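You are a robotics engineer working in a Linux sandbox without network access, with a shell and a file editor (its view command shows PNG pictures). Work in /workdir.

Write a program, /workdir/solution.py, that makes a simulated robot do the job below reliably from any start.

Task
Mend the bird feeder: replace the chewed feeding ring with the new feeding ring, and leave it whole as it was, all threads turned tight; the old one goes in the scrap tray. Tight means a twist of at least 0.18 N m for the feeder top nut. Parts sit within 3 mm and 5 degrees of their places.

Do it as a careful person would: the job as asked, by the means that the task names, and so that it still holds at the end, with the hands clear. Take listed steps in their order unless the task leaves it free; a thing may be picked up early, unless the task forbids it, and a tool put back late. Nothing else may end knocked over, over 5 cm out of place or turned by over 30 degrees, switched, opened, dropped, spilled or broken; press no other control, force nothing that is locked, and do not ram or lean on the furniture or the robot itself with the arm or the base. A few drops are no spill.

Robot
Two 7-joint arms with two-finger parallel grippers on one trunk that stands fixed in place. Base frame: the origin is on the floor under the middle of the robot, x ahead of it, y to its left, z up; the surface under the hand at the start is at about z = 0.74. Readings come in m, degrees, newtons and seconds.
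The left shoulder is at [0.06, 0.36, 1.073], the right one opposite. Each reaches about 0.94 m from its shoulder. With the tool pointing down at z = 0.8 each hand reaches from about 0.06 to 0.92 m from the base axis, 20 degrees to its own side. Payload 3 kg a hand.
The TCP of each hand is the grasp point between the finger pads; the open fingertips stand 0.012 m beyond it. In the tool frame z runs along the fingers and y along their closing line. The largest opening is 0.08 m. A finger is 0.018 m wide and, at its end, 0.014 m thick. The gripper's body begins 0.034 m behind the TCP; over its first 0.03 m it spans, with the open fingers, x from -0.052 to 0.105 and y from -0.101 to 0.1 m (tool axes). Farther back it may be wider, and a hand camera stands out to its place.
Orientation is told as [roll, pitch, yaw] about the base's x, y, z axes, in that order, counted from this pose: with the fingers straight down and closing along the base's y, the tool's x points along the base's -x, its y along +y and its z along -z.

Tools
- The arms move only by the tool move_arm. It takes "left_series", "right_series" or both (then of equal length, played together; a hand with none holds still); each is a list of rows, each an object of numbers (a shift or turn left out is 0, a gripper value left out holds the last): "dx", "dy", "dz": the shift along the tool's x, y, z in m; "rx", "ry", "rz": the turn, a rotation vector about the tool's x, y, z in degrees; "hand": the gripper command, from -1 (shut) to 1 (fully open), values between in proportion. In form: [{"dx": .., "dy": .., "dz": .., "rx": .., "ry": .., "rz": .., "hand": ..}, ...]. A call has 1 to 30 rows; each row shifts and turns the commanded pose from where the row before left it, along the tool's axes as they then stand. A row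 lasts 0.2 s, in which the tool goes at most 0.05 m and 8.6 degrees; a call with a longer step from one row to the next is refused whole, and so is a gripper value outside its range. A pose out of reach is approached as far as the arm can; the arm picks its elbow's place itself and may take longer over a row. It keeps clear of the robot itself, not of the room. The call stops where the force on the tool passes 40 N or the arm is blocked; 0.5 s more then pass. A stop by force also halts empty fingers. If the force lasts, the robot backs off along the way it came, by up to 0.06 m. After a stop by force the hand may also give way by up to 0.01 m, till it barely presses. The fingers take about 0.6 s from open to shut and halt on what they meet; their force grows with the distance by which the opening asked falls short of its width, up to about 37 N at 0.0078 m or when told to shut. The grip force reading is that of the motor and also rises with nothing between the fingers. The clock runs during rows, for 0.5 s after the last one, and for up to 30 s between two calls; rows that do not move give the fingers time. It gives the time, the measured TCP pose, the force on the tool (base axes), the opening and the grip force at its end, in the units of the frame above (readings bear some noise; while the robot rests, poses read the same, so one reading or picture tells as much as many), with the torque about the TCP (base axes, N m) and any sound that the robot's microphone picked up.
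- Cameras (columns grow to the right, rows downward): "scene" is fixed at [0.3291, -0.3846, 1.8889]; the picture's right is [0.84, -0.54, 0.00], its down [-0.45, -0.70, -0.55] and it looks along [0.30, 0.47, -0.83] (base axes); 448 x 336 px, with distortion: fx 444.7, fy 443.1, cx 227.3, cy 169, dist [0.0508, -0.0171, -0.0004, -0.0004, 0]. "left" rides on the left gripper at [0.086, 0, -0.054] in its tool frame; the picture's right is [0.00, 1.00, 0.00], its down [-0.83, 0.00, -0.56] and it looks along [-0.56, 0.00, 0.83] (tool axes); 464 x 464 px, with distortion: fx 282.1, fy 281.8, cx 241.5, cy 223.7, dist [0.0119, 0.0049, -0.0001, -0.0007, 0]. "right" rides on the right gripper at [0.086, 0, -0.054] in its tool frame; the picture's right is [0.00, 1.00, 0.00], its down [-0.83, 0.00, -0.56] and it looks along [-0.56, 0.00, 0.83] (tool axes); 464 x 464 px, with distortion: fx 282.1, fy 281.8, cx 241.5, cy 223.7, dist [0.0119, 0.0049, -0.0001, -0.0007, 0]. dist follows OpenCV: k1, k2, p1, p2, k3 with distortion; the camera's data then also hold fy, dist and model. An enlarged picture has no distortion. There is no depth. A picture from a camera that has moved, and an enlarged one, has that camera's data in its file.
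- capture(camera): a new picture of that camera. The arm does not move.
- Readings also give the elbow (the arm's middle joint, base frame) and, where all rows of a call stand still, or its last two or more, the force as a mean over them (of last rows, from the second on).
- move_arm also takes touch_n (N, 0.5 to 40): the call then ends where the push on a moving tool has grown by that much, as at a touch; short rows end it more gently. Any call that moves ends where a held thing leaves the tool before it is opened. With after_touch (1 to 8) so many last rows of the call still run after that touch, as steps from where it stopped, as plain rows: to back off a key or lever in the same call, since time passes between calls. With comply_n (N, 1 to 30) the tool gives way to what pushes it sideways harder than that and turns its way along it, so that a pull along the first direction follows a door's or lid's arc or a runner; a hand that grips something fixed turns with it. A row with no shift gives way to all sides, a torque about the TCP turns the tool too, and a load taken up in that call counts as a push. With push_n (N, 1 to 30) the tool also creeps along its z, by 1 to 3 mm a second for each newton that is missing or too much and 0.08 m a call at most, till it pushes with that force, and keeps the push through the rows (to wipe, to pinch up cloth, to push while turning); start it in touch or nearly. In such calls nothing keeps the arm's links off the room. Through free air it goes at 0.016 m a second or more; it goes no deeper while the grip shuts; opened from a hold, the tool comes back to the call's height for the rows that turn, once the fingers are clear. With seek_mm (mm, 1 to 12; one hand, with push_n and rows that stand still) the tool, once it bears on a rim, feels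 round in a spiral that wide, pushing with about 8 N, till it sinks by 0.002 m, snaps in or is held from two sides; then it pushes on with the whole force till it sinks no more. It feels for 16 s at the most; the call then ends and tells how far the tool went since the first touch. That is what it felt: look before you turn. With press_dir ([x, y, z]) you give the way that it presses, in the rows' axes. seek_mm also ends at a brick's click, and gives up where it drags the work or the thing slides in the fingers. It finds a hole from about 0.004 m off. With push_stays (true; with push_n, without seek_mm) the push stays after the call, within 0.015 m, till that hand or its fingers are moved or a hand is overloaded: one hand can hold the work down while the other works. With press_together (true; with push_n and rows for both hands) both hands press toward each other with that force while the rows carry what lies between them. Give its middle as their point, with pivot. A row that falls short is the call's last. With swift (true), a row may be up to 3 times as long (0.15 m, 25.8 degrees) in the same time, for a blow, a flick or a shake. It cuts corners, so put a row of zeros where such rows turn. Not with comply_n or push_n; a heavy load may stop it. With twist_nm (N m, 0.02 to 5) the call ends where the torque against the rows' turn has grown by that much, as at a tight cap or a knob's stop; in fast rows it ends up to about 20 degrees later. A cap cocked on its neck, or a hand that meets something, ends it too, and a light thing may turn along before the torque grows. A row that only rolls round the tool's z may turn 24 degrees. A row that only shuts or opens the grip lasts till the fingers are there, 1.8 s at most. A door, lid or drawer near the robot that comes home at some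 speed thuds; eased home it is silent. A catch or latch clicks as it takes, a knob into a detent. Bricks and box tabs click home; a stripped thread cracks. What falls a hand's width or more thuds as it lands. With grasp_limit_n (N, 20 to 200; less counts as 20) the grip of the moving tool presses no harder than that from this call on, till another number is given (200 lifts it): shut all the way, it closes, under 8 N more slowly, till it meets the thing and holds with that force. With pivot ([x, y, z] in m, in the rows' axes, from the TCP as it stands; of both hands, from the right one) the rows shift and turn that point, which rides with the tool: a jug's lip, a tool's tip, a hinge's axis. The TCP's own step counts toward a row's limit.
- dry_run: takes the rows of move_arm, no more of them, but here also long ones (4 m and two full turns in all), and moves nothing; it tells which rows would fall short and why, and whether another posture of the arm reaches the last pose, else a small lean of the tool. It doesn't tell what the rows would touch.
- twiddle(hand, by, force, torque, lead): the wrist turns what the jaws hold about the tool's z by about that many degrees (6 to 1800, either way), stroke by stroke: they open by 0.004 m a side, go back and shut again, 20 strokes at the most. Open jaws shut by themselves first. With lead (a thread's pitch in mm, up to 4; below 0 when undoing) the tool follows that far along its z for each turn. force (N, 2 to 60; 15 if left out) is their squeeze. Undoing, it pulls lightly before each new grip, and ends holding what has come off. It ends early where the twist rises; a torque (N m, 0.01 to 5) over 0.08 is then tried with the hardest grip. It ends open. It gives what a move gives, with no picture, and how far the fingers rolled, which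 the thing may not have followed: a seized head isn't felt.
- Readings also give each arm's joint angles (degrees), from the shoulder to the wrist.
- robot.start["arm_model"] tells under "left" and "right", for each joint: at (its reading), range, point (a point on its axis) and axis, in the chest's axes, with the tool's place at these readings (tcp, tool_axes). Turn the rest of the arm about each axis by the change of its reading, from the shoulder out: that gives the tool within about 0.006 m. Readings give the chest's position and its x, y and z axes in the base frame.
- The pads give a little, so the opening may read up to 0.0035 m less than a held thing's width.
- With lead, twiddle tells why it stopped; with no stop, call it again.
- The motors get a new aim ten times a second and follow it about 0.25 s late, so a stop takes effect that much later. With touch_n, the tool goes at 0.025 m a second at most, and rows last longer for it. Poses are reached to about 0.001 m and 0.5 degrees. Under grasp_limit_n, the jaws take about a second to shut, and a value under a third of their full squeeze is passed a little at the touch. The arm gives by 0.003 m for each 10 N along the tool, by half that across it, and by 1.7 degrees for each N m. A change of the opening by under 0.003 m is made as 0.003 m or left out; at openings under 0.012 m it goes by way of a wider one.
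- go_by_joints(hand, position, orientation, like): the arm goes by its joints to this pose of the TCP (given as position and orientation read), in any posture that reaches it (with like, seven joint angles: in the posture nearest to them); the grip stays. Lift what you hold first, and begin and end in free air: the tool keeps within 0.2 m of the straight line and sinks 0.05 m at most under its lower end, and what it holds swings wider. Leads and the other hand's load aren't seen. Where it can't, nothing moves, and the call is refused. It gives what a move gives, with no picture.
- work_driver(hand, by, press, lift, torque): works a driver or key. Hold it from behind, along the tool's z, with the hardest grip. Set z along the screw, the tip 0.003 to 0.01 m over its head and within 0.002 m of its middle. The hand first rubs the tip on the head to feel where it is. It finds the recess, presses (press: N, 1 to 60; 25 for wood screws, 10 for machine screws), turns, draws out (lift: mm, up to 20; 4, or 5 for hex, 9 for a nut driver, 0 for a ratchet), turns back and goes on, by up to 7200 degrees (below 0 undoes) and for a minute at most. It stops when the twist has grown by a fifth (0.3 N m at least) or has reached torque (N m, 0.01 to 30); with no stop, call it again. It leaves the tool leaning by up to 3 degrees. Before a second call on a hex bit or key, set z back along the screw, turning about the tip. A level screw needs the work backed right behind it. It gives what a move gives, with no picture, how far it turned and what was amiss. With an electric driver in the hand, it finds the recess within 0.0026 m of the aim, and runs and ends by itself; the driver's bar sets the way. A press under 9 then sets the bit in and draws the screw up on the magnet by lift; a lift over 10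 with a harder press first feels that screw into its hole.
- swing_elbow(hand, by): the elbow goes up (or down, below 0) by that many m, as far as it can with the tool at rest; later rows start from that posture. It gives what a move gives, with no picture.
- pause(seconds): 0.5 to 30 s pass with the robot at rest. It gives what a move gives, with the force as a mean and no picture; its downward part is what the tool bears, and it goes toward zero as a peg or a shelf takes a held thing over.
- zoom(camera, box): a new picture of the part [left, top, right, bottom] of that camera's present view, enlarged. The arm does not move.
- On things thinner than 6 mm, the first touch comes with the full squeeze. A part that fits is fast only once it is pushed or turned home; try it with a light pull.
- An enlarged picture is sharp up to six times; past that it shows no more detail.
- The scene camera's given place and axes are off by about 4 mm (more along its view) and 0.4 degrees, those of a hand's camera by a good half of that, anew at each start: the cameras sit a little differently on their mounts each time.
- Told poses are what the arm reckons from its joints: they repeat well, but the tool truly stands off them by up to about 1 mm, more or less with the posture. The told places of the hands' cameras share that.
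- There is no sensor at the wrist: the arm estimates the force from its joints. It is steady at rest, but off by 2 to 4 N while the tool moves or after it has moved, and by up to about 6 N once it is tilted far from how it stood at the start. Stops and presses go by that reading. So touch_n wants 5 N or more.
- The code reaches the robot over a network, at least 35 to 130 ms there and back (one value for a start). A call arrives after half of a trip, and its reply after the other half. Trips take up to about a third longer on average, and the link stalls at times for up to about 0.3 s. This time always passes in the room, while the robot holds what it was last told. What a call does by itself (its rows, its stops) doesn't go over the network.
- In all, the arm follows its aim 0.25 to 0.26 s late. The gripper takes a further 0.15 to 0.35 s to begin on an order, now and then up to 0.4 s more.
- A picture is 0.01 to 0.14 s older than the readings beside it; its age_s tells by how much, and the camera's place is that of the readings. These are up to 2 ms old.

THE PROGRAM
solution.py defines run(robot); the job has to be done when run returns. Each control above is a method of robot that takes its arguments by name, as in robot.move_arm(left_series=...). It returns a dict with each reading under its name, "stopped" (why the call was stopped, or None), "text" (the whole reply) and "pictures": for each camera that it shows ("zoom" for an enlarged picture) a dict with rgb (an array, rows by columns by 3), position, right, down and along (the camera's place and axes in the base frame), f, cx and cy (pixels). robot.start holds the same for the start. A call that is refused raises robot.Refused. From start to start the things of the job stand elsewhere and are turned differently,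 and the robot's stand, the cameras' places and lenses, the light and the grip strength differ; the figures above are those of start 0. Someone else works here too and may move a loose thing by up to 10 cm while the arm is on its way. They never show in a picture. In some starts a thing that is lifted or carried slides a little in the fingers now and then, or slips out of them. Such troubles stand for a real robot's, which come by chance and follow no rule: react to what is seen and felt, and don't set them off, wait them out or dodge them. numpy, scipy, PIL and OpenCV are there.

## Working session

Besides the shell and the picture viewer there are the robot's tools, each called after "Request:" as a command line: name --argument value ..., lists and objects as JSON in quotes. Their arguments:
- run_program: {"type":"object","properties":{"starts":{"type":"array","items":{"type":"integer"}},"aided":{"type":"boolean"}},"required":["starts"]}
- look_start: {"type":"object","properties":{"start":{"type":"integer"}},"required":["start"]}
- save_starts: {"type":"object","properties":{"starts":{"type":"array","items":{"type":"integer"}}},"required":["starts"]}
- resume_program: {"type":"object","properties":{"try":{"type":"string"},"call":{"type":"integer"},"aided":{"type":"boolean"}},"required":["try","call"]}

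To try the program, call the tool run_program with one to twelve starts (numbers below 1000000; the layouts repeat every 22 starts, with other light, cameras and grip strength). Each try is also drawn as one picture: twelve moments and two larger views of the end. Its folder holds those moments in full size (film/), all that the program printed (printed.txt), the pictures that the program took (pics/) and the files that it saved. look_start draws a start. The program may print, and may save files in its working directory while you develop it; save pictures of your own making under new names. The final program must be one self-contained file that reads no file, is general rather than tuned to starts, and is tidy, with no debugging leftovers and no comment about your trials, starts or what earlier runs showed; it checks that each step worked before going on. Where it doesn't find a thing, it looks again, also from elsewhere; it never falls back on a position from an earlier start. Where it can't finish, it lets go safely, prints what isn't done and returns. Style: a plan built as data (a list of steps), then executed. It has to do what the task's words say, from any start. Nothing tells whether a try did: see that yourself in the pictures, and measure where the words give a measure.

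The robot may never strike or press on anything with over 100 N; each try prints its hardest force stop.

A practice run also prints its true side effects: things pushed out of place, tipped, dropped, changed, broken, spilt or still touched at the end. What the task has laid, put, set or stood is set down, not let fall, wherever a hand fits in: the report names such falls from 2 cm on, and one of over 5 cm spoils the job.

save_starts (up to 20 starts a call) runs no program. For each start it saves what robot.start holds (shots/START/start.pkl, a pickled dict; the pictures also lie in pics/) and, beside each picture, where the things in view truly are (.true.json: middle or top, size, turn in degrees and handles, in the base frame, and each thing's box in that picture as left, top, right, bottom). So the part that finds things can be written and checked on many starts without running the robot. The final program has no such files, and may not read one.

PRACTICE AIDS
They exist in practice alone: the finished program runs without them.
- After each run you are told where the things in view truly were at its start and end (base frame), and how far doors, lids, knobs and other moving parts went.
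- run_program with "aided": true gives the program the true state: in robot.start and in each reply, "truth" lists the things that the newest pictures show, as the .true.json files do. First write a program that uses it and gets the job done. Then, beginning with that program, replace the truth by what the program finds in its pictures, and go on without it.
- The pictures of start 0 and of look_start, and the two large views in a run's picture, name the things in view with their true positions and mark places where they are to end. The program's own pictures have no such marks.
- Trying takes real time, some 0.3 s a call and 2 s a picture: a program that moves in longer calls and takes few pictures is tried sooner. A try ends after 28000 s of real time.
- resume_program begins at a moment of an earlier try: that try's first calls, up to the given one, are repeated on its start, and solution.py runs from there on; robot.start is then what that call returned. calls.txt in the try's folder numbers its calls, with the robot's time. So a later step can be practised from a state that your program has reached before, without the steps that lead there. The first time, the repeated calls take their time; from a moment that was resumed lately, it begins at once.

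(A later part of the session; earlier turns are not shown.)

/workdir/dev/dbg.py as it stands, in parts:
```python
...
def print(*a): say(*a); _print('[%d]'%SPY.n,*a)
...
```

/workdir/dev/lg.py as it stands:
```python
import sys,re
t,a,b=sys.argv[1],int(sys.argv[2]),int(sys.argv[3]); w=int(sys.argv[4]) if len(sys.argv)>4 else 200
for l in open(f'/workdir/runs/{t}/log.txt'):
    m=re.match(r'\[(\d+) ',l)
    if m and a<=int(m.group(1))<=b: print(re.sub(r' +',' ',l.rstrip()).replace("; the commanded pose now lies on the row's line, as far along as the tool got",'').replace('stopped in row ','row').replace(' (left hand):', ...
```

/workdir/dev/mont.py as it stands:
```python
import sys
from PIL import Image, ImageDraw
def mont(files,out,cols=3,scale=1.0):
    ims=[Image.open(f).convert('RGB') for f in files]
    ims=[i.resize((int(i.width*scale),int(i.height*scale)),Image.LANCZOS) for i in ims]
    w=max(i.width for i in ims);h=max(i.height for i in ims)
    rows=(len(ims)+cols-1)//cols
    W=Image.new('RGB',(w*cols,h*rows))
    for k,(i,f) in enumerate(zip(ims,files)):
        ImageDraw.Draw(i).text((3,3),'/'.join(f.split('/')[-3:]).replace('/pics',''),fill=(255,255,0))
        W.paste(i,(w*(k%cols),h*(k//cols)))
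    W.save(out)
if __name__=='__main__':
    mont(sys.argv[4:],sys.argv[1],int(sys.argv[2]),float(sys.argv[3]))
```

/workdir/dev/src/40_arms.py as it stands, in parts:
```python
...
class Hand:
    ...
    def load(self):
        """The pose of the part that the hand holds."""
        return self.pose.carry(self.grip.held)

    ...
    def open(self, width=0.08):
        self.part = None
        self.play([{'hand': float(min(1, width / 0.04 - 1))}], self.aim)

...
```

```bash
cd /workdir/runs/024_start17; ls pics | grep png | sed -n 1,200p | tr '\n' ' '; grep -n "" calls.txt | sed -n 278,312p | cut -c1-200
```

```text
000_left.png 000_right.png 000_scene.png 006_right.png 008_right.png 010_right.png 013_right.png 016_left.png 019_left.png 021_left.png 023_left.png 026_scene.png 029_zoom.png 031_zoom.png 034_zoom.png 036_zoom.png 039_zoom.png 041_zoom.png 047_zoom.png 072_zoom.png 097_zoom.png 105_zoom.png 107_zoom.png 114_zoom.png 117_zoom.png 119_zoom.png 126_zoom.png 128_zoom.png 135_zoom.png 137_zoom.png 139_zoom.png 146_zoom.png 148_zoom.png 155_zoom.png 157_zoom.png 159_zoom.png 166_zoom.png 169_zoom.png 175_zoom.png 177_zoom.png 179_zoom.png 186_zoom.png 189_zoom.png 195_zoom.png 199_zoom.png 201_zoom.png 203_zoom.png 205_zoom.png 208_zoom.png 213_zoom.png 215_zoom.png 217_zoom.png 224_zoom.png 227_zoom.png 233_zoom.png 235_zoom.png 236_zoom.png 248_zoom.png 250_zoom.png 255_zoom.png 258_zoom.png 259_zoom.png 272_zoom.png 274_zoom.png 279_zoom.png 281_zoom.png 282_zoom.png 296_zoom.png 298_zoom.png 304_zoom.png 306_zoom.png 307_zoom.png 321_zoom.png 323_zoom.png 324_left.png 326_left.png 328_zoom.png 330_zoom.png 333_zoom.png 335_zoom.png 338_zoom.png 340_zoom.png 342_zoom.png 344_zoom.png 348_left.png 351_right.png 354_zoom.png 356_zoom.png 359_zoom.png 361_zoom.png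 364_zoom.png 366_zoom.png 368_zoom.png 370_zoom.png 373_right.png 376_zoom.png 378_zoom.png 380_zoom.png 382_zoom.png 386_zoom.png 388_zoom.png 390_zoom.png 392_zoom.png 394_right.png 396_right.png 399_left.png 402_zoom.png 404_zoom.png 406_zoom.png 408_zoom.png 411_zoom.png 413_zoom.png 415_zoom.png 417_zoom.png 421_left.png 423_zoom.png 425_zoom.png 427_zoom.png 429_zoom.png 432_zoom.png 434_zoom.png 436_zoom.png 439_zoom.png 442_left.png 444_left.png 446_zoom.png 448_zoom.png 450_zoom.png 452_zoom.png 454_scene.png 456_zoom.png 457_left.png 459_left.png 461_zoom.png 463_zoom.png 465_zoom.png 467_zoom.png 470_zoom.png 473_zoom.png 475_zoom.png 477_zoom.png 480_left.png 483_right.png 486_zoom.png 488_zoom.png 490_zoom.png 493_zoom.png 496_zoom.png 498_zoom.png 500_zoom.png 502_zoom.png 504_right.png 506_right.png 508_right.png 511_left.png 514_zoom.png 516_zoom.png 518_zoom.png 520_zoom.png 523_zoom.png 525_zoom.png 527_zoom.png 529_zoom.png 532_left.png 534_zoom.png 537_zoom.png 539_zoom.png 541_zoom.png 544_zoom.png 546_zoom.png 548_zoom.png 550_zoom.png 553_left.png 555_left.png 557_scene.png 559_zoom.png 561_zoom.png 563_zoom.png 565_zoom.png 568_zoom.png 569_left.png 571_left.png 573_zoom.png 575_zoom.png 577_zoom.png 579_zoom.png 583_zoom.png 585_zoom.png 587_zoom.png 589_zoom.png 592_left.png 595_right.png 598_zoom.png 600_zoom.png 602_zoom.png 604_zoom.png 608_zoom.png 610_zoom.png 612_zoom.png 614_zoom.png 278:278 446.2 s move_arm
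279:279 447.9 s move_arm
280:280 447.9 s zoom
281:281 450.8 s move_arm
282:282 450.8 s zoom
283:283 451.1 s capture
284:284 455.6 s move_arm
285:285 455.6 s capture
286:286 462.2 s move_arm
287:287 462.2 s zoom
288:288 465.4 s move_arm
289:289 465.4 s zoom
290:290 467.8 s move_arm
291:291 467.9 s zoom
292:292 471.6 s move_arm
293:293 471.7 s zoom
294:294 478.6 s move_arm
295:295 482.1 s move_arm
296:296 482.1 s zoom
297:297 485.3 s move_arm
298:298 485.4 s zoom
299:299 487.7 s move_arm
300:300 487.8 s zoom
301:301 491.6 s move_arm
302:302 491.6 s zoom
303:303 498.5 s move_arm
304:304 502.6 s move_arm
305:305 502.7 s capture
306:306 508.7 s move_arm
307:307 511.6 s move_arm
308:308 511.7 s capture
309:309 516.6 s move_arm
310:310 519.9 s move_arm
311:311 520.0 s zoom
312:312 523.2 s move_arm
```

```bash
cd /workdir/runs/024_start17/pics; python /workdir/dev/mont.py /workdir/dev/m.png 4 1 323_zoom.png 324_left.png 326_left.png 348_left.png 351_right.png 373_right.png 442_left.png 454_scene.png
```

```text
(no output)
```

View /workdir/dev/m.png

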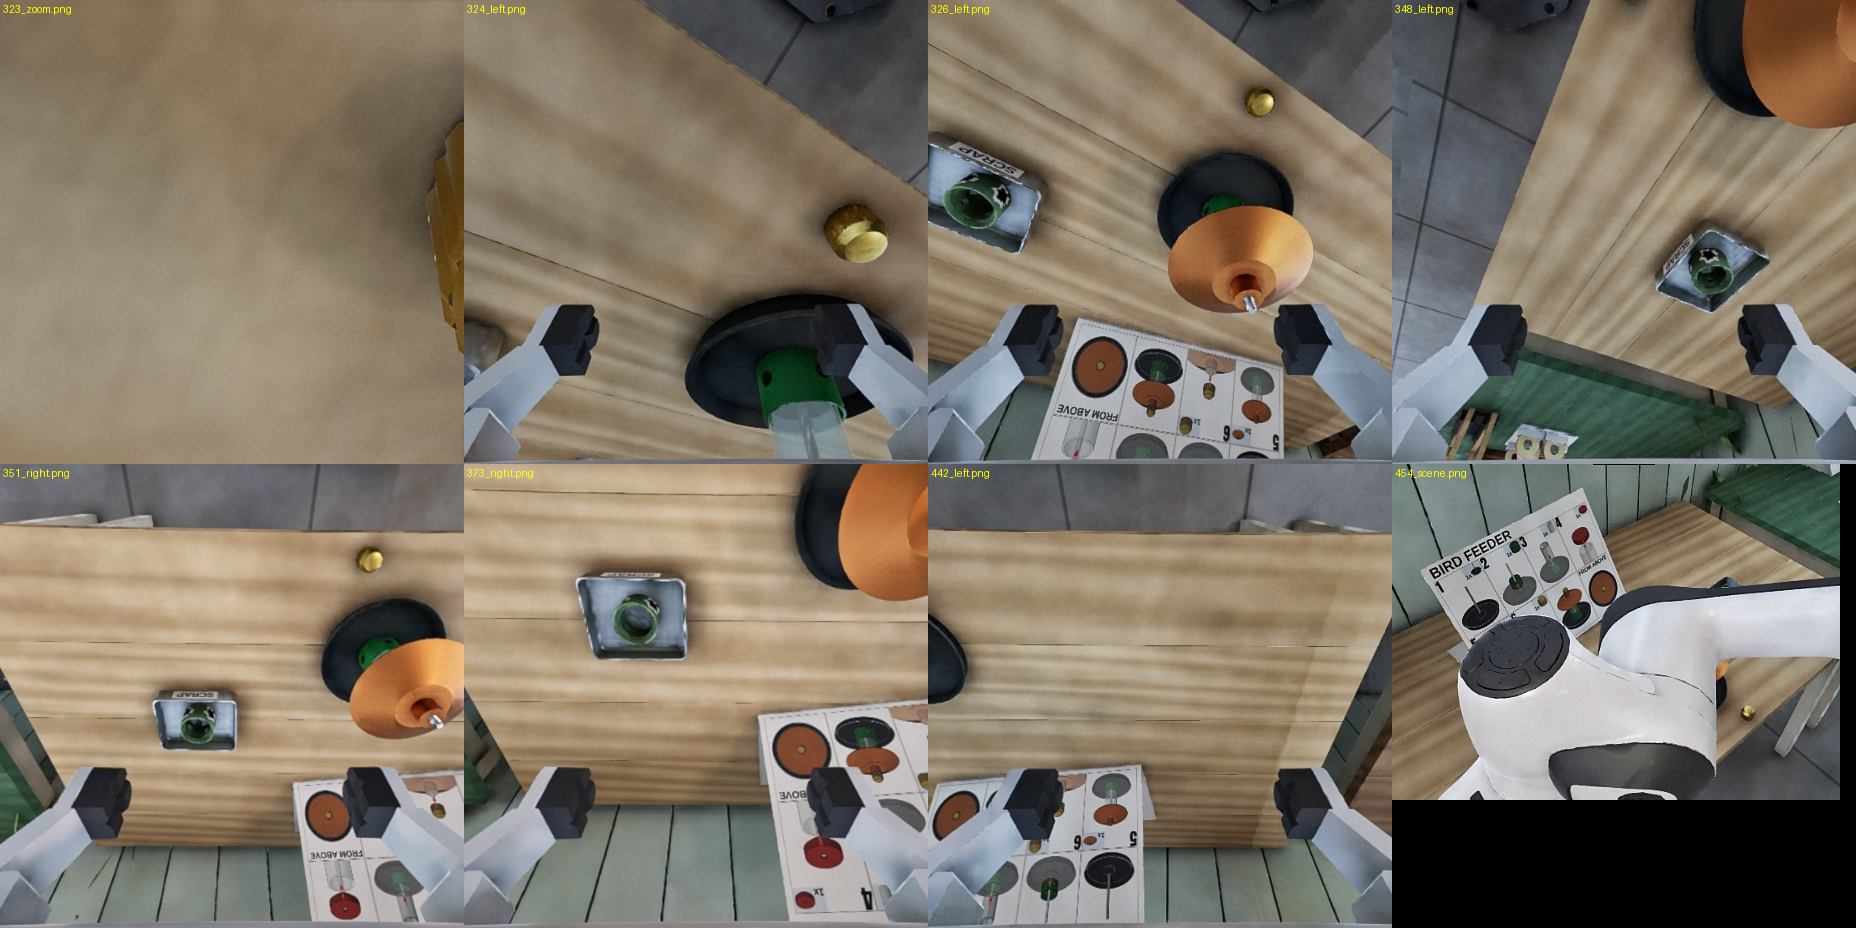

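```bash
cd /workdir; python - <<'E'
import json,glob,numpy as np
for s in (4,5,9,14):
    seen={}
    for f in sorted(glob.glob(f'shots/{s}/pics/*.true.json')):
        d=json.load(open(f))
        for t in (d if isinstance(d,list) else d.get('things',d)):
            seen[t['name']]=t
    print(s)
    for n in ('bird feeder dish','new feeding ring','chewed feeding ring'):
        if n in seen: print('  ',{k:v for k,v in seen[n].items() if k!='box'})
E
for t in 024_start4 024_start5 024_start9 024_start14; do echo $t; grep -n "new ring" runs/$t/log.txt | head -12 | cut -c1-260; done
```

```text
4
   {'name': 'bird feeder dish', 'centre': [0.62, 0.288, 0.821], 'size': [0.166, 0.17, 0.161], 'yaw': -168.0, 'tilt': 0, 'foot_top_z': [0.74, 0.901]}
   {'name': 'new feeding ring', 'centre': [0.645, 0.223, 0.77], 'size': [0.055, 0.055, 0.036], 'yaw': -121.0, 'tilt': 20, 'foot_top_z': [0.74, 0.801]}
   {'name': 'chewed feeding ring', 'centre': [0.62, 0.288, 0.766], 'size': [0.055, 0.055, 0.036], 'yaw': -168.0, 'tilt': 0, 'foot_top_z': [0.748, 0.784]}
5
   {'name': 'bird feeder dish', 'centre': [0.591, 0.268, 0.823], 'size': [0.166, 0.17, 0.161], 'yaw': -111.0, 'tilt': 2, 'foot_top_z': [0.739, 0.907]}
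   {'name': 'new feeding ring', 'centre': [0.586, 0.361, 0.766], 'size': [0.055, 0.055, 0.036], 'yaw': -100.0, 'tilt': 20, 'foot_top_z': [0.738, 0.795]}
   {'name': 'chewed feeding ring', 'centre': [0.59, 0.27, 0.768], 'size': [0.055, 0.055, 0.036], 'yaw': -110.0, 'tilt': 1, 'foot_top_z': [0.749, 0.787]}
9
   {'name': 'bird feeder dish', 'centre': [0.707, 0.188, 0.822], 'size': [0.166, 0.17, 0.161], 'yaw': -71.0, 'tilt': 1, 'foot_top_z': [0.74, 0.905]}
   {'name': 'new feeding ring', 'centre': [0.687, 0.278, 0.766], 'size': [0.055, 0.055, 0.036], 'yaw': -94.0, 'tilt': 19, 'foot_top_z': [0.737, 0.795]}
   {'name': 'chewed feeding ring', 'centre': [0.707, 0.188, 0.767], 'size': [0.055, 0.055, 0.036], 'yaw': -71.0, 'tilt': 1, 'foot_top_z': [0.749, 0.786]}
14
   {'name': 'bird feeder dish', 'centre': [0.644, 0.381, 0.822], 'size': [0.166, 0.17, 0.161], 'yaw': -80.0, 'tilt': 1, 'foot_top_z': [0.74, 0.905]}
   {'name': 'new feeding ring', 'centre': [0.637, 0.473, 0.766], 'size': [0.055, 0.055, 0.036], 'yaw': -71.0, 'tilt': 19, 'foot_top_z': [0.739, 0.792]}
   {'name': 'chewed feeding ring', 'centre': [0.644, 0.381, 0.768], 'size': [0.055, 0.055, 0.036], 'yaw': -79.0, 'tilt': 1, 'foot_top_z': [0.749, 0.786]}
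024_start4
3:[22 26s] found new ring [0.6507 0.2145 0.7407] lean 0.0 (3, np.float64(0.9)) err [  5.7  -7.5 -12.3] tilt 22 yaw -118.0
58:[133 231s] STEP get the new ring ready cpu 16
59:[141 248s] exam new ring left cam [ 2.  -0.2 -2.1] [0.6509 0.2113 0.7567] axis [ 0.2634 -0.3013  0.9164] lean 23.6 [('24', [0.86, 0.88, 0.91, 0.91]), ('156', [0.73, 0.74, 0.74, 0.89])] err [ 0.6 -1.1  1.2] tilt 23 yaw -55.0
60:[141 248s]  way new ring left tilt 0 yaw -17 lean 24 lands 0
61:[143 259s]  seen new ring [0.6511 0.2115 0.7562] lean 23.5 0.85/0.89 err [ 0.9 -0.9  0.7] tilt 23 yaw -55.0
64:[148 266s]  held new ring off [ 1.1 -0.1 -0.3] tilt 1.4 0.77/0.87 0.77/0.87 err [ 1.  -0.4  0.7] tilt 23 yaw -51.0
65:[148 266s]  spot new ring [0.62  0.47  0.741]
67:[149 268s] Trouble: the new ring slipped out of the fingers.
68:[152 271s]  sighted new ring ('0.55', array([0.6796, 0.1932, 0.7523]), 'lean 22', 'err [ 7.2 -6.5 -2.1] tilt 36 yaw -52.0')
69:[160 288s] exam new ring left cam [ 2.  -0.2 -2.1] [0.6686 0.202  0.7571] axis [ 0.3147 -0.5062  0.8029] lean 36.6 [('37', [0.86, 0.88, 0.89, 0.89]), ('177', [0.2, 0.25, 0.29, 0.43]), ('143', [0.68, 0.74, 0.87, 0.87]), ('9', [0.17, 0.24, 0.28, 0.35])] err [
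70:[169 313s] exam new ring left cam [ 2.  -0.2 -2.1] [0.6687 0.2018 0.7568] axis [ 0.3139 -0.506   0.8034] lean 36.5 [('37', [0.82, 0.88, 0.88, 0.92]), ('140', [0.62, 0.7, 0.71, 0.74])] err [ 0.4 -0.3  0.2] tilt 36 yaw -52.0
71:[169 313s] Trouble: no hand can get at the new ring.
024_start5
3:[22 24s] found new ring [0.5867 0.362  0.7385] lean 0.0 (5, np.float64(1.86)) err [ 0.7  1.  -9.5] tilt 20 yaw -100.0
58:[131 218s] STEP get the new ring ready cpu 19
59:[139 232s] exam new ring left cam [ 1.5  0.3 -1.6] [0.584  0.356  0.7509] axis [-0.1173  0.3718  0.9209] lean 22.9 [('23', [0.71, 0.9, 0.94, 0.97]), ('157', [0.4, 0.62, 0.78, 0.79])] err [-1.1  0.7  0.5] tilt 23 yaw -99.0
60:[139 232s]  way new ring left tilt 0 yaw 47 lean 23 lands 0
61:[141 241s]  seen new ring [0.5839 0.3562 0.7507] lean 22.9 0.87/0.87 err [-1.2  0.9  0.3] tilt 23 yaw -99.0
64:[146 248s]  held new ring off [-1.8  1.8 -1.7] tilt 1.5 0.61/0.61 0.62/0.62 err [-0.6  0.5  0. ] tilt 21 yaw -103.0
65:[146 248s]  spot new ring [0.58   0.45   0.7409]
67:[148 252s]  held new ring None 0.19/0.70 0.14/0.61 0.16/0.53 
68:[148 252s]  held new ring None 0.20/0.89 0.25/0.89 0.20/0.90 
69:[148 252s] Trouble: the new ring does not show between the fingers.
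70:[148 252s]  spot new ring [0.58   0.45   0.7409]
71:[150 254s]  held new ring None 0.12/0.58 0.13/0.55 0.13/0.46 
024_start9
3:[22 24s] found new ring [0.6595 0.2703 0.7404] lean 0.0 (5, np.float64(2.29)) err [ 1.5 -3.7 -7.6] tilt 20 yaw -88.0
58:[126 210s] STEP get the new ring ready cpu 16
59:[134 225s] exam new ring left cam [ 2.2  1.2 -4.6] [0.6678 0.29   0.7522] axis [-0.0983  0.3916  0.9149] lean 23.8 [('3', [0.23, 0.25, 0.37, 0.5]), ('24', [0.6, 0.86, 0.9, 0.95]), ('172', [0.25, 0.41, 0.51, 0.62]), ('156', [0.58, 0.69, 0.82, 0.9])] err [0. 
60:[134 225s]  way new ring left tilt 0 yaw -75 lean 24 lands 0
61:[137 238s]  seen new ring [0.6677 0.2904 0.7524] lean 23.8 0.82/0.68 err [-0.2  0.4  0.8] tilt 24 yaw -129.0
64:[142 245s]  held new ring off [0.7 0.1 0.2] tilt 0.7 0.78/0.87 err [0.1 0.5 1.1] tilt 24 yaw -129.0
65:[142 245s]  spot new ring [0.7    0.37   0.7415]
66:[144 249s]  held new ring off [ 0.2 -0.6 -0.2] tilt 0.1 0.73/0.87 err [-0.4 -0.5  1.3] tilt 1 yaw -52.0
69:[146 253s]  lowered new ring -0.8
70:[150 257s]  seen new ring [0.7009 0.37   0.7411] lean 0.0 0.90/0.80 err [-0.1 -0.   1.1] tilt 0 yaw -51.0
111:[213 368s] STEP put the new ring on cpu 35
112:[213 368s]  way new ring left tilt 65 yaw 110 lean 0 lands 0
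024_start14
3:[22 24s] found new ring [0.6433 0.4791 0.7398] lean 0.0 (4, np.float64(1.25)) err [ 6.3  6.1 -8.2] tilt 19 yaw -71.0
51:[130 224s] Not done: take the roof off; take the collar off; get the new ring ready; take the tube off; take the chewed ring off; put the chewed ring in the scrap tray; put the new ring on; put the tube on; put the collar on; put the roof on; screw the nut 
```

```bash
cd /workdir/dev; python lg.py 024_start5 120 175 230; echo; python lg.py 024_start14 20 90 230
```

```text
[121 204s] mv l [0.588 0.267 0.8837] yaw -0 d [-1.4 -0.4 -0.2] F [-0.3 0.8 -1.5] T [-0.27 -0.09 0.06] w 0.053 {'touch_n': 12}
[123 206s] held collar off [0.8 0.2 0.1] tilt 0.2 0.89/1.00 err [-0.6 0.1 0.8] tilt 1 yaw -109.0
[123 206s] spot collar [0.44 0.37 0.7409]
[125 210s] held collar off [ 0.1 -0. 0.1] tilt 0.1 0.94/1.00 err [-0.6 0.8 0.2] tilt 0 yaw -109.0
[126 212s] mv l [0.4388 0.3693 0.7685] yaw 0 d [-0. -1.7 -0.7] F [-0.4 2.1 -0.5] T [-0.25 -0.3 0.03] w 0.053 {'touch_n': 8}
[127 214s] mv l [0.4391 0.3697 0.76 ] yaw 0 d [ 0.3 -1.3 8. ] F [-0.6 1.9 -0.7] T [-0.28 -0.24 -0.04] w 0.053 {'touch_n': 6} row6 TOUCH
[127 214s] lowered collar -0.3
[131 218s] seen collar [0.4397 0.3698 0.7408] lean 0.2 0.96/0.95 err [-1.2 0.8 0.8] tilt 0 yaw -109.0
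[131 218s] STEP get the new ring ready cpu 19
[139 232s] exam new ring left cam [ 1.5 0.3 -1.6] [0.584 0.356 0.7509] axis [-0.1173 0.3718 0.9209] lean 22.9 [('23', [0.71, 0.9, 0.94, 0.97]), ('157', [0.4, 0.62, 0.78, 0.79])] err [-1.1 0.7 0.5] tilt 23 yaw -99.0
[139 232s] way new ring left tilt 0 yaw 47 lean 23 lands 0
[141 241s] seen new ring [0.5839 0.3562 0.7507] lean 22.9 0.87/0.87 err [-1.2 0.9 0.3] tilt 23 yaw -99.0
[143 245s] mv l [0.5802 0.3664 0.775 ] yaw 49 d [-0.8 -0.4 1.4] F [-1.5 2. 0.3] T [-0.09 -0.33 -0.02] w 0.08 {'touch_n': 9}
[145 248s] mv l [0.5805 0.3656 0.785 ] yaw 49 d [ 0.2 0. -2.1] F [ 1.2 1.3 -9. ] T [-0.4 -0.29 0.25] w 0.055 {'touch_n': 12}
[146 248s] held new ring off [-1.8 1.8 -1.7] tilt 1.5 0.61/0.61 0.62/0.62 err [-0.6 0.5 0. ] tilt 21 yaw -103.0
[146 248s] spot new ring [0.58 0.45 0.7409]
[147 252s] mv l [0.5824 0.4491 0.8033] yaw -1 d [0.5 0.5 4.1] F [ 1. 1.6 -4.6] T [-0.86 -0.38 -0.02] w 0.0566
[148 252s] held new ring None 0.19/0.70 0.14/0.61 0.16/0.53
[148 252s] held new ring None 0.20/0.89 0.25/0.89 0.20/0.90
[148 252s] Trouble: the new ring does not show between the fingers.
[148 252s] spot new ring [0.58 0.45 0.7409]
[150 254s] held new ring None 0.12/0.58 0.13/0.55 0.13/0.46
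[150 254s] held new ring None 0.25/0.67 0.24/0.82 0.20/0.73
[150 254s] Trouble: the new ring does not show between the fingers.
[150 254s] spot new ring [0.58 0.45 0.7409]
[151 256s] Trouble: the new ring slipped out of the fingers.
[154 259s] sighted new ring ('0.85', array([0.5718, 0.4638, 0.7503]), 'lean 23', 'err [-0.8 0.4 -0.1] tilt 23 yaw -155.0')
[162 274s] exam new ring left cam [ 1.5 0.3 -1.6] [0.5714 0.4639 0.7508] axis [0.2387 0.3108 0.92 ] lean 23.1 [('23', [0.85, 0.89, 0.9, 0.93]), ('157', [0.69, 0.74, 0.81, 0.84])] err [-1.3 0.5 0.4] tilt 23 yaw -155.0
[162 274s] way new ring left tilt 0 yaw 2 lean 23 lands 0
[164 284s] seen new ring [0.5718 0.464 0.7505] lean 22.8 0.83/0.95 err [-1. 0.6 0.1] tilt 23 yaw -155.0
[166 287s] mv l [0.5785 0.4725 0.7742] yaw 5 d [ 0.5 0.7 -1.6] F [ 0.2 1.2 -0.6] T [ 0.04 0.06 -0.07] w 0.08 {'touch_n': 9}
[168 290s] mv l [0.5784 0.4717 0.7838] yaw 5 d [ 0.4 -0.1 -4. ] F [ 0.5 0.9 -7. ] T [-0.13 -0.15 -0.24] w 0.055 {'touch_n': 12}
[169 290s] held new ring off [ 2.8 1.3 -0.8] tilt 1.1 0.59/0.94 0.58/0.96 0.39/0.90 err [-0.4 1. 0.8] tilt 21 yaw -149.0
[169 290s] spot new ring [0.58 0.45 0.7409]
[170 293s] mv l [0.5788 0.45 0.801 ] yaw 0 d [1.1 1.1 3.1] F [ 2.2 2.5 -1.6] T [-1.03 -0.07 0.34] w 0.0573
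[171 293s] held new ring None 0.24/0.88 0.20/0.66 0.22/0.79
[171 293s] held new ring None 0.30/0.64 0.28/0.86 0.26/0.93
[171 293s] Trouble: the new ring does not show between the fingers.
[171 293s] spot new ring [0.54 0.45 0.7409]
[173 296s] held new ring None 0.26/0.85 0.20/0.60 0.23/0.71
[173 296s] held new ring None 0.27/0.84 0.26/0.73 0.18/0.73
[174 299s] mv l [0.5375 0.4488 0.7846] yaw -0 d [-0.2 -0.1 42.1] F [1. 1.9 0.2] T [-0.33 -0.22 -0.2 ] w 0.0581 {'touch_n': 6} row5 TOUCH

[22 24s] found dish [0.6433 0.3816 0.7425] lean 0.0 (7, np.float64(2.23)) err [-0.7 0.6 1.1] tilt 1 yaw -79.0
[22 24s] found new ring [0.6433 0.4791 0.7398] lean 0.0 (4, np.float64(1.25)) err [ 6.3 6.1 -8.2] tilt 19 yaw -71.0
[22 24s] found tray [ 0.6478 -0.0813 0.7385] lean 0.9 (5, np.float64(3.2)) err [-2. -1.2 -1.5] tilt 0 yaw -90.0 (stale)
[22 24s] STEP check the camera on the feeder cpu 9
[30 46s] exam roof left cam [-0.1 1.3 1.8] [0.6443 0.3799 0.8489] axis [ 0.0016 -0.0212 0.9998] lean 1.2 [('1', [0.84, 0.85, 0.86, 0.91])] err [0.3 0.4 1.9] tilt 1 yaw -78.0
[30 46s] STEP unscrew the nut cpu 11
[32 52s] seen dish [0.6437 0.3817 0.7427] lean 1.0 0.83/0.94 err [ 0.2 -0.6 1.3] tilt 1 yaw -79.0
[34 54s] seen nut [0.6446 0.3796 0.8931] lean 0.9 0.59/0.94 err [0.7 0.4 2.1] tilt 1 yaw -79.0
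[36 57s] mv l [0.6452 0.3801 0.9069] yaw -0 d [0. 1.1 0. ] F [-0.9 -0.1 0.3] T [ 0.05 -0.11 -0.08] w 0.08 {'touch_n': 9}
[39 61s] seen roof [0.6443 0.3793 0.8491] lean 1.5 0.81/0.87 err [ 0.3 -0.3 2.1] tilt 1 yaw -78.0
[39 61s] seen nut [0.6431 0.3785 0.8927] lean 0.9 0.66/0.87 0.65/0.87 0.64/0.84 err [-0.7 -0.6 1.7] tilt 1 yaw -79.0
[39 61s] gap -0.43
[43 68s] mv l [0.6455 0.3789 0.9059] yaw -160 d [ 2.4 -0.3 -0.3] F [-3.8 -2.1 18.2] T [-0.06 -0.27 -0.13] w 0.0254 {'push_n': 15}
[44 72s] mv l [0.6439 0.3787 0.9069] yaw 110 d [-1.6 -0.2 0.1] F [ 0.7 1.2 -1.4] T [ 0.24 -0.04 -0.09] w 0.0254 {'push_n': 4}
[46 78s] mv l [0.6438 0.3779 0.9045] yaw -200 d [-1.7 -1. -2.3] F [-1.5 0. -0.2] T [ 0.03 -0.22 0.01] w 0.0422
[57 100s] seen roof [0.6428 0.3788 0.8469] lean 0.4 0.86/0.77 err [ 0.8 -0.3 0.9] tilt 0 yaw -75.0
[57 100s] seen nut [0.6417 0.3799 0.8935] lean 0.9 0.63/0.84 0.62/0.84 0.65/0.86 err [-1.2 0.8 0.5] tilt 0 yaw 131.0
[57 100s] gap 2.53
[65 116s] Trouble: the fingers did not get the nut.
[69 125s] seen dish None None 0.07/0.42
[70 125s] sighted dish ('0.81', array([0.6683, 0.4032, 0.7428]), 'lean 0', 'err [-0.3 -0.6 2.4] tilt 0 yaw -91.0')
[72 127s] seen dish [0.6689 0.4033 0.7433] lean 0.1 0.77/0.95 err [ 0.1 -0.7 2.9] tilt 0 yaw -91.0
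[74 128s] seen nut [0.6696 0.4044 0.8956] lean 0.6 0.58/0.96 err [0.6 0.5 1.6] tilt 0 yaw -5.0
[76 131s] mv l [0.6696 0.4046 0.9096] yaw 0 d [-0. 1.2 -0.1] F [-1.7 0.3 -1.3] T [ 0.06 -0.19 0.06] w 0.0797 {'touch_n': 9}
[79 136s] seen roof [0.6691 0.4035 0.8475] lean 0.3 0.86/0.80 err [ 0.1 -0.6 1.5] tilt 0 yaw -87.0
[79 136s] seen nut [0.6702 0.4038 0.8962] lean 0.2 0.71/0.82 0.68/0.82 0.71/0.82 err [ 1.2 -0.2 2.2] tilt 0 yaw -5.0
[79 136s] gap 4.66
```

```bash
cd /workdir/dev; python lg.py 024_start14 44 132 230 | cut -c1-230 | tail -40; sed -n 40,72p ../runs/024_start14/calls.txt | tr '\n' ';'; python mont.py m.png 4 0.7 ../runs/024_start14/film/0[0-7]*.png
```

```text
[44 72s] mv l [0.6439 0.3787 0.9069] yaw 110 d [-1.6 -0.2 0.1] F [ 0.7 1.2 -1.4] T [ 0.24 -0.04 -0.09] w 0.0254 {'push_n': 4}
[46 78s] mv l [0.6438 0.3779 0.9045] yaw -200 d [-1.7 -1. -2.3] F [-1.5 0. -0.2] T [ 0.03 -0.22 0.01] w 0.0422
[57 100s] seen roof [0.6428 0.3788 0.8469] lean 0.4 0.86/0.77 err [ 0.8 -0.3 0.9] tilt 0 yaw -75.0
[57 100s] seen nut [0.6417 0.3799 0.8935] lean 0.9 0.63/0.84 0.62/0.84 0.65/0.86 err [-1.2 0.8 0.5] tilt 0 yaw 131.0
[57 100s] gap 2.53
[65 116s] Trouble: the fingers did not get the nut.
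[69 125s] seen dish None None 0.07/0.42
[70 125s] sighted dish ('0.81', array([0.6683, 0.4032, 0.7428]), 'lean 0', 'err [-0.3 -0.6 2.4] tilt 0 yaw -91.0')
[72 127s] seen dish [0.6689 0.4033 0.7433] lean 0.1 0.77/0.95 err [ 0.1 -0.7 2.9] tilt 0 yaw -91.0
[74 128s] seen nut [0.6696 0.4044 0.8956] lean 0.6 0.58/0.96 err [0.6 0.5 1.6] tilt 0 yaw -5.0
[76 131s] mv l [0.6696 0.4046 0.9096] yaw 0 d [-0. 1.2 -0.1] F [-1.7 0.3 -1.3] T [ 0.06 -0.19 0.06] w 0.0797 {'touch_n': 9}
[79 136s] seen roof [0.6691 0.4035 0.8475] lean 0.3 0.86/0.80 err [ 0.1 -0.6 1.5] tilt 0 yaw -87.0
[79 136s] seen nut [0.6702 0.4038 0.8962] lean 0.2 0.71/0.82 0.68/0.82 0.71/0.82 err [ 1.2 -0.2 2.2] tilt 0 yaw -5.0
[79 136s] gap 4.66
[99 175s] seen roof [0.6699 0.4032 0.8473] lean 0.3 0.75/0.85 err [-0.1 0.1 1.3] tilt 0 yaw -87.0
[99 175s] seen nut [0.6703 0.4038 0.8988] lean 0.1 0.71/0.84 0.72/0.84 0.71/0.85 err [ 0.3 -0.3 1.8] tilt 0 yaw -143.0
[99 175s] gap 7.52
[108 194s] mv l [0.6697 0.4041 0.927 ] yaw 110 d [-0.6 0.3 0. ] F [-0.6 -1. -2.8] T [ 0.06 0.01 -0.09] w 0.0267 {'touch_n': 6}
[110 195s] held nut off [ 0.4 -0.1 -0.9] tilt 0.5 0.58/0.56 0.58/0.56 0.55/0.56 err [-0.6 -0.6 1.6] tilt 0 yaw 117.0
[110 195s] STEP put the nut aside cpu 14
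[110 195s] spot nut [0.52 0.45 0.7413]
[112 201s] held nut off [0.3 1.2 0.8] tilt 0.2 0.68/0.76 err [0.7 0.8 2.2] tilt 1 yaw 8.0
[113 203s] mv l [0.5187 0.4494 0.7634] yaw -0 d [-1.2 0.2 -0.1] F [-1.6 -0.8 -0.7] T [ 0.26 -0.08 0.06] w 0.0267 {'touch_n': 8}
[114 205s] mv l [0.5187 0.4493 0.756 ] yaw -0 d [-1.2 0.1 9.3] F [-1.6 -1.6 -0.1] T [ 0.31 -0.14 0.02] w 0.0267 {'touch_n': 6} row6 TOUCH
[114 205s] lowered nut 0.4
[118 209s] seen nut [0.5201 0.4503 0.7412] lean 0.4 0.51/0.98 err [1. 0.2 1.2] tilt 0 yaw 7.0
[118 209s] STEP take the roof off cpu 15
[118 209s] way roof left tilt 0 yaw 0 lean 0 lands 0
[120 211s] seen dish None None 0.68/0.00
[121 211s] sighted dish None
[123 214s] sighted dish ('0.34', array([0.9417, 0.0264, 0.7413]), 'lean 0', 'err [ 271.7 -377.9 0.9] tilt 0 yaw -91.0')
[125 217s] sighted dish ('0.67', array([0.8849, 0.5484, 0.741 ]), 'lean 0', 'err [215.4 144.2 0.6] tilt 0 yaw -91.0')
[125 217s] Trouble: no hand can get at the roof.
[125 217s] Trouble: no hand can get at the roof.
[125 217s] Trouble: no hand can get at the roof.
[125 217s] Trouble: no hand can get at the roof.
[130 224s] Not done: take the roof off; take the collar off; get the new ring ready; take the tube off; take the chewed ring off; put the chewed ring in the scrap tray; put the new ring on; put the tube on; put the collar on; put 
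40 62.8 s move_arm;41 64.4 s move_arm;42 66.1 s move_arm;43 68.0 s move_arm;44 71.9 s move_arm;45 73.9 s move_arm;46 77.5 s move_arm;47 78.6 s move_arm;48 80.3 s move_arm;49 83.9 s move_arm;50 85.6 s move_arm;51 89.4 s move_arm;52 90.4 s move_arm;53 92.1 s move_arm;54 95.7 s move_arm;55 96.7 s move_arm;56 100.3 s move_arm;57 100.4 s zoom;58 101.7 s move_arm;59 103.5 s move_arm;60 105.3 s move_arm;61 108.9 s move_arm;62 110.1 s move_arm;63 113.7 s move_arm;64 114.7 s move_arm;65 115.9 s move_arm;66 117.5 s move_arm;67 119.1 s move_arm;68 125.0 s move_arm;69 125.0 s zoom;70 125.3 s capture;71 126.8 s move_arm;72 126.8 s zoom;
```

View /workdir/dev/m.png

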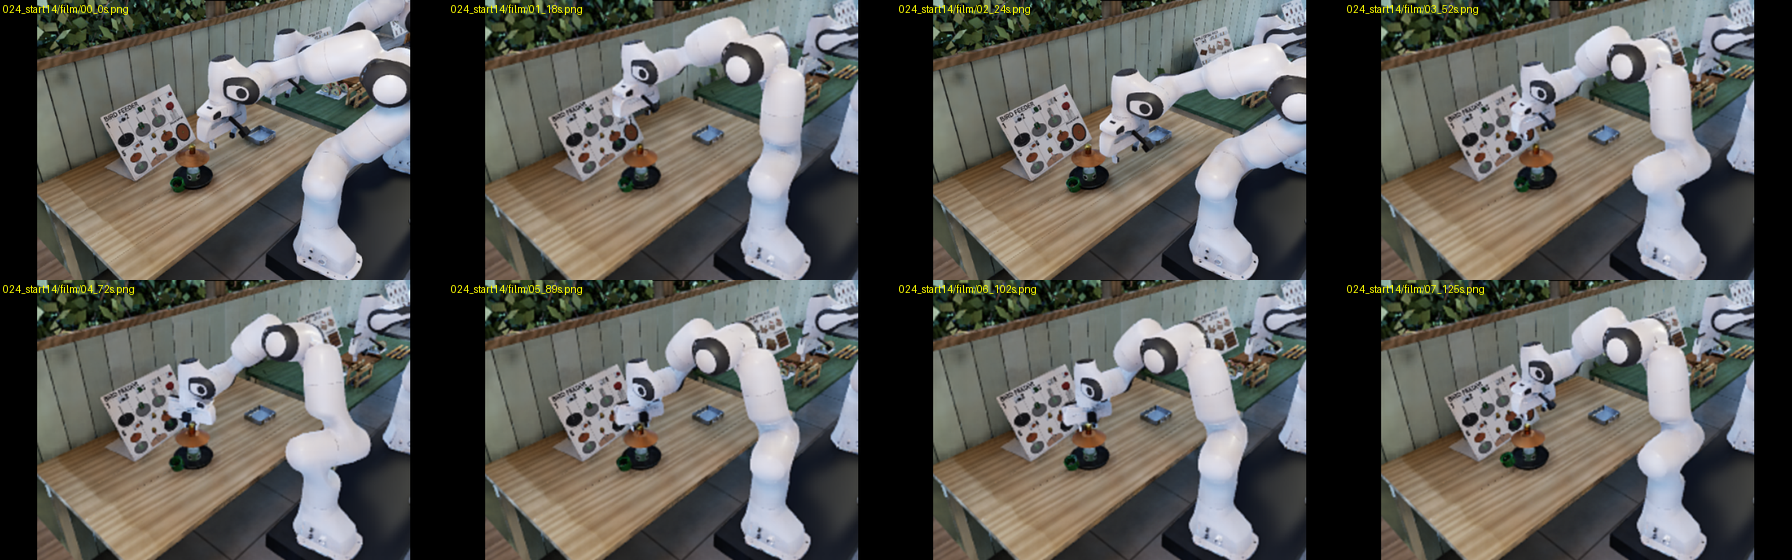

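```bash
cd /workdir/runs/024_start14; ls pics | grep png | tr '\n' ' '; ls
```

```text
000_left.png 000_right.png 000_scene.png 006_right.png 008_right.png 010_right.png 013_right.png 016_left.png 019_left.png 021_left.png 023_left.png 026_scene.png 029_zoom.png 031_zoom.png 034_zoom.png 036_zoom.png 039_zoom.png 041_zoom.png 047_zoom.png 071_zoom.png 087_zoom.png 088_left.png 090_zoom.png 092_zoom.png 098_zoom.png 122_zoom.png 135_zoom.png 138_zoom.png 144_zoom.png 146_zoom.png 147_left.png 150_left.png 152_left.png calls.txt
film
film.png
fits0.jpg
log.txt
map.png
pics
printed.txt
snaps.pkl
solution.py
```

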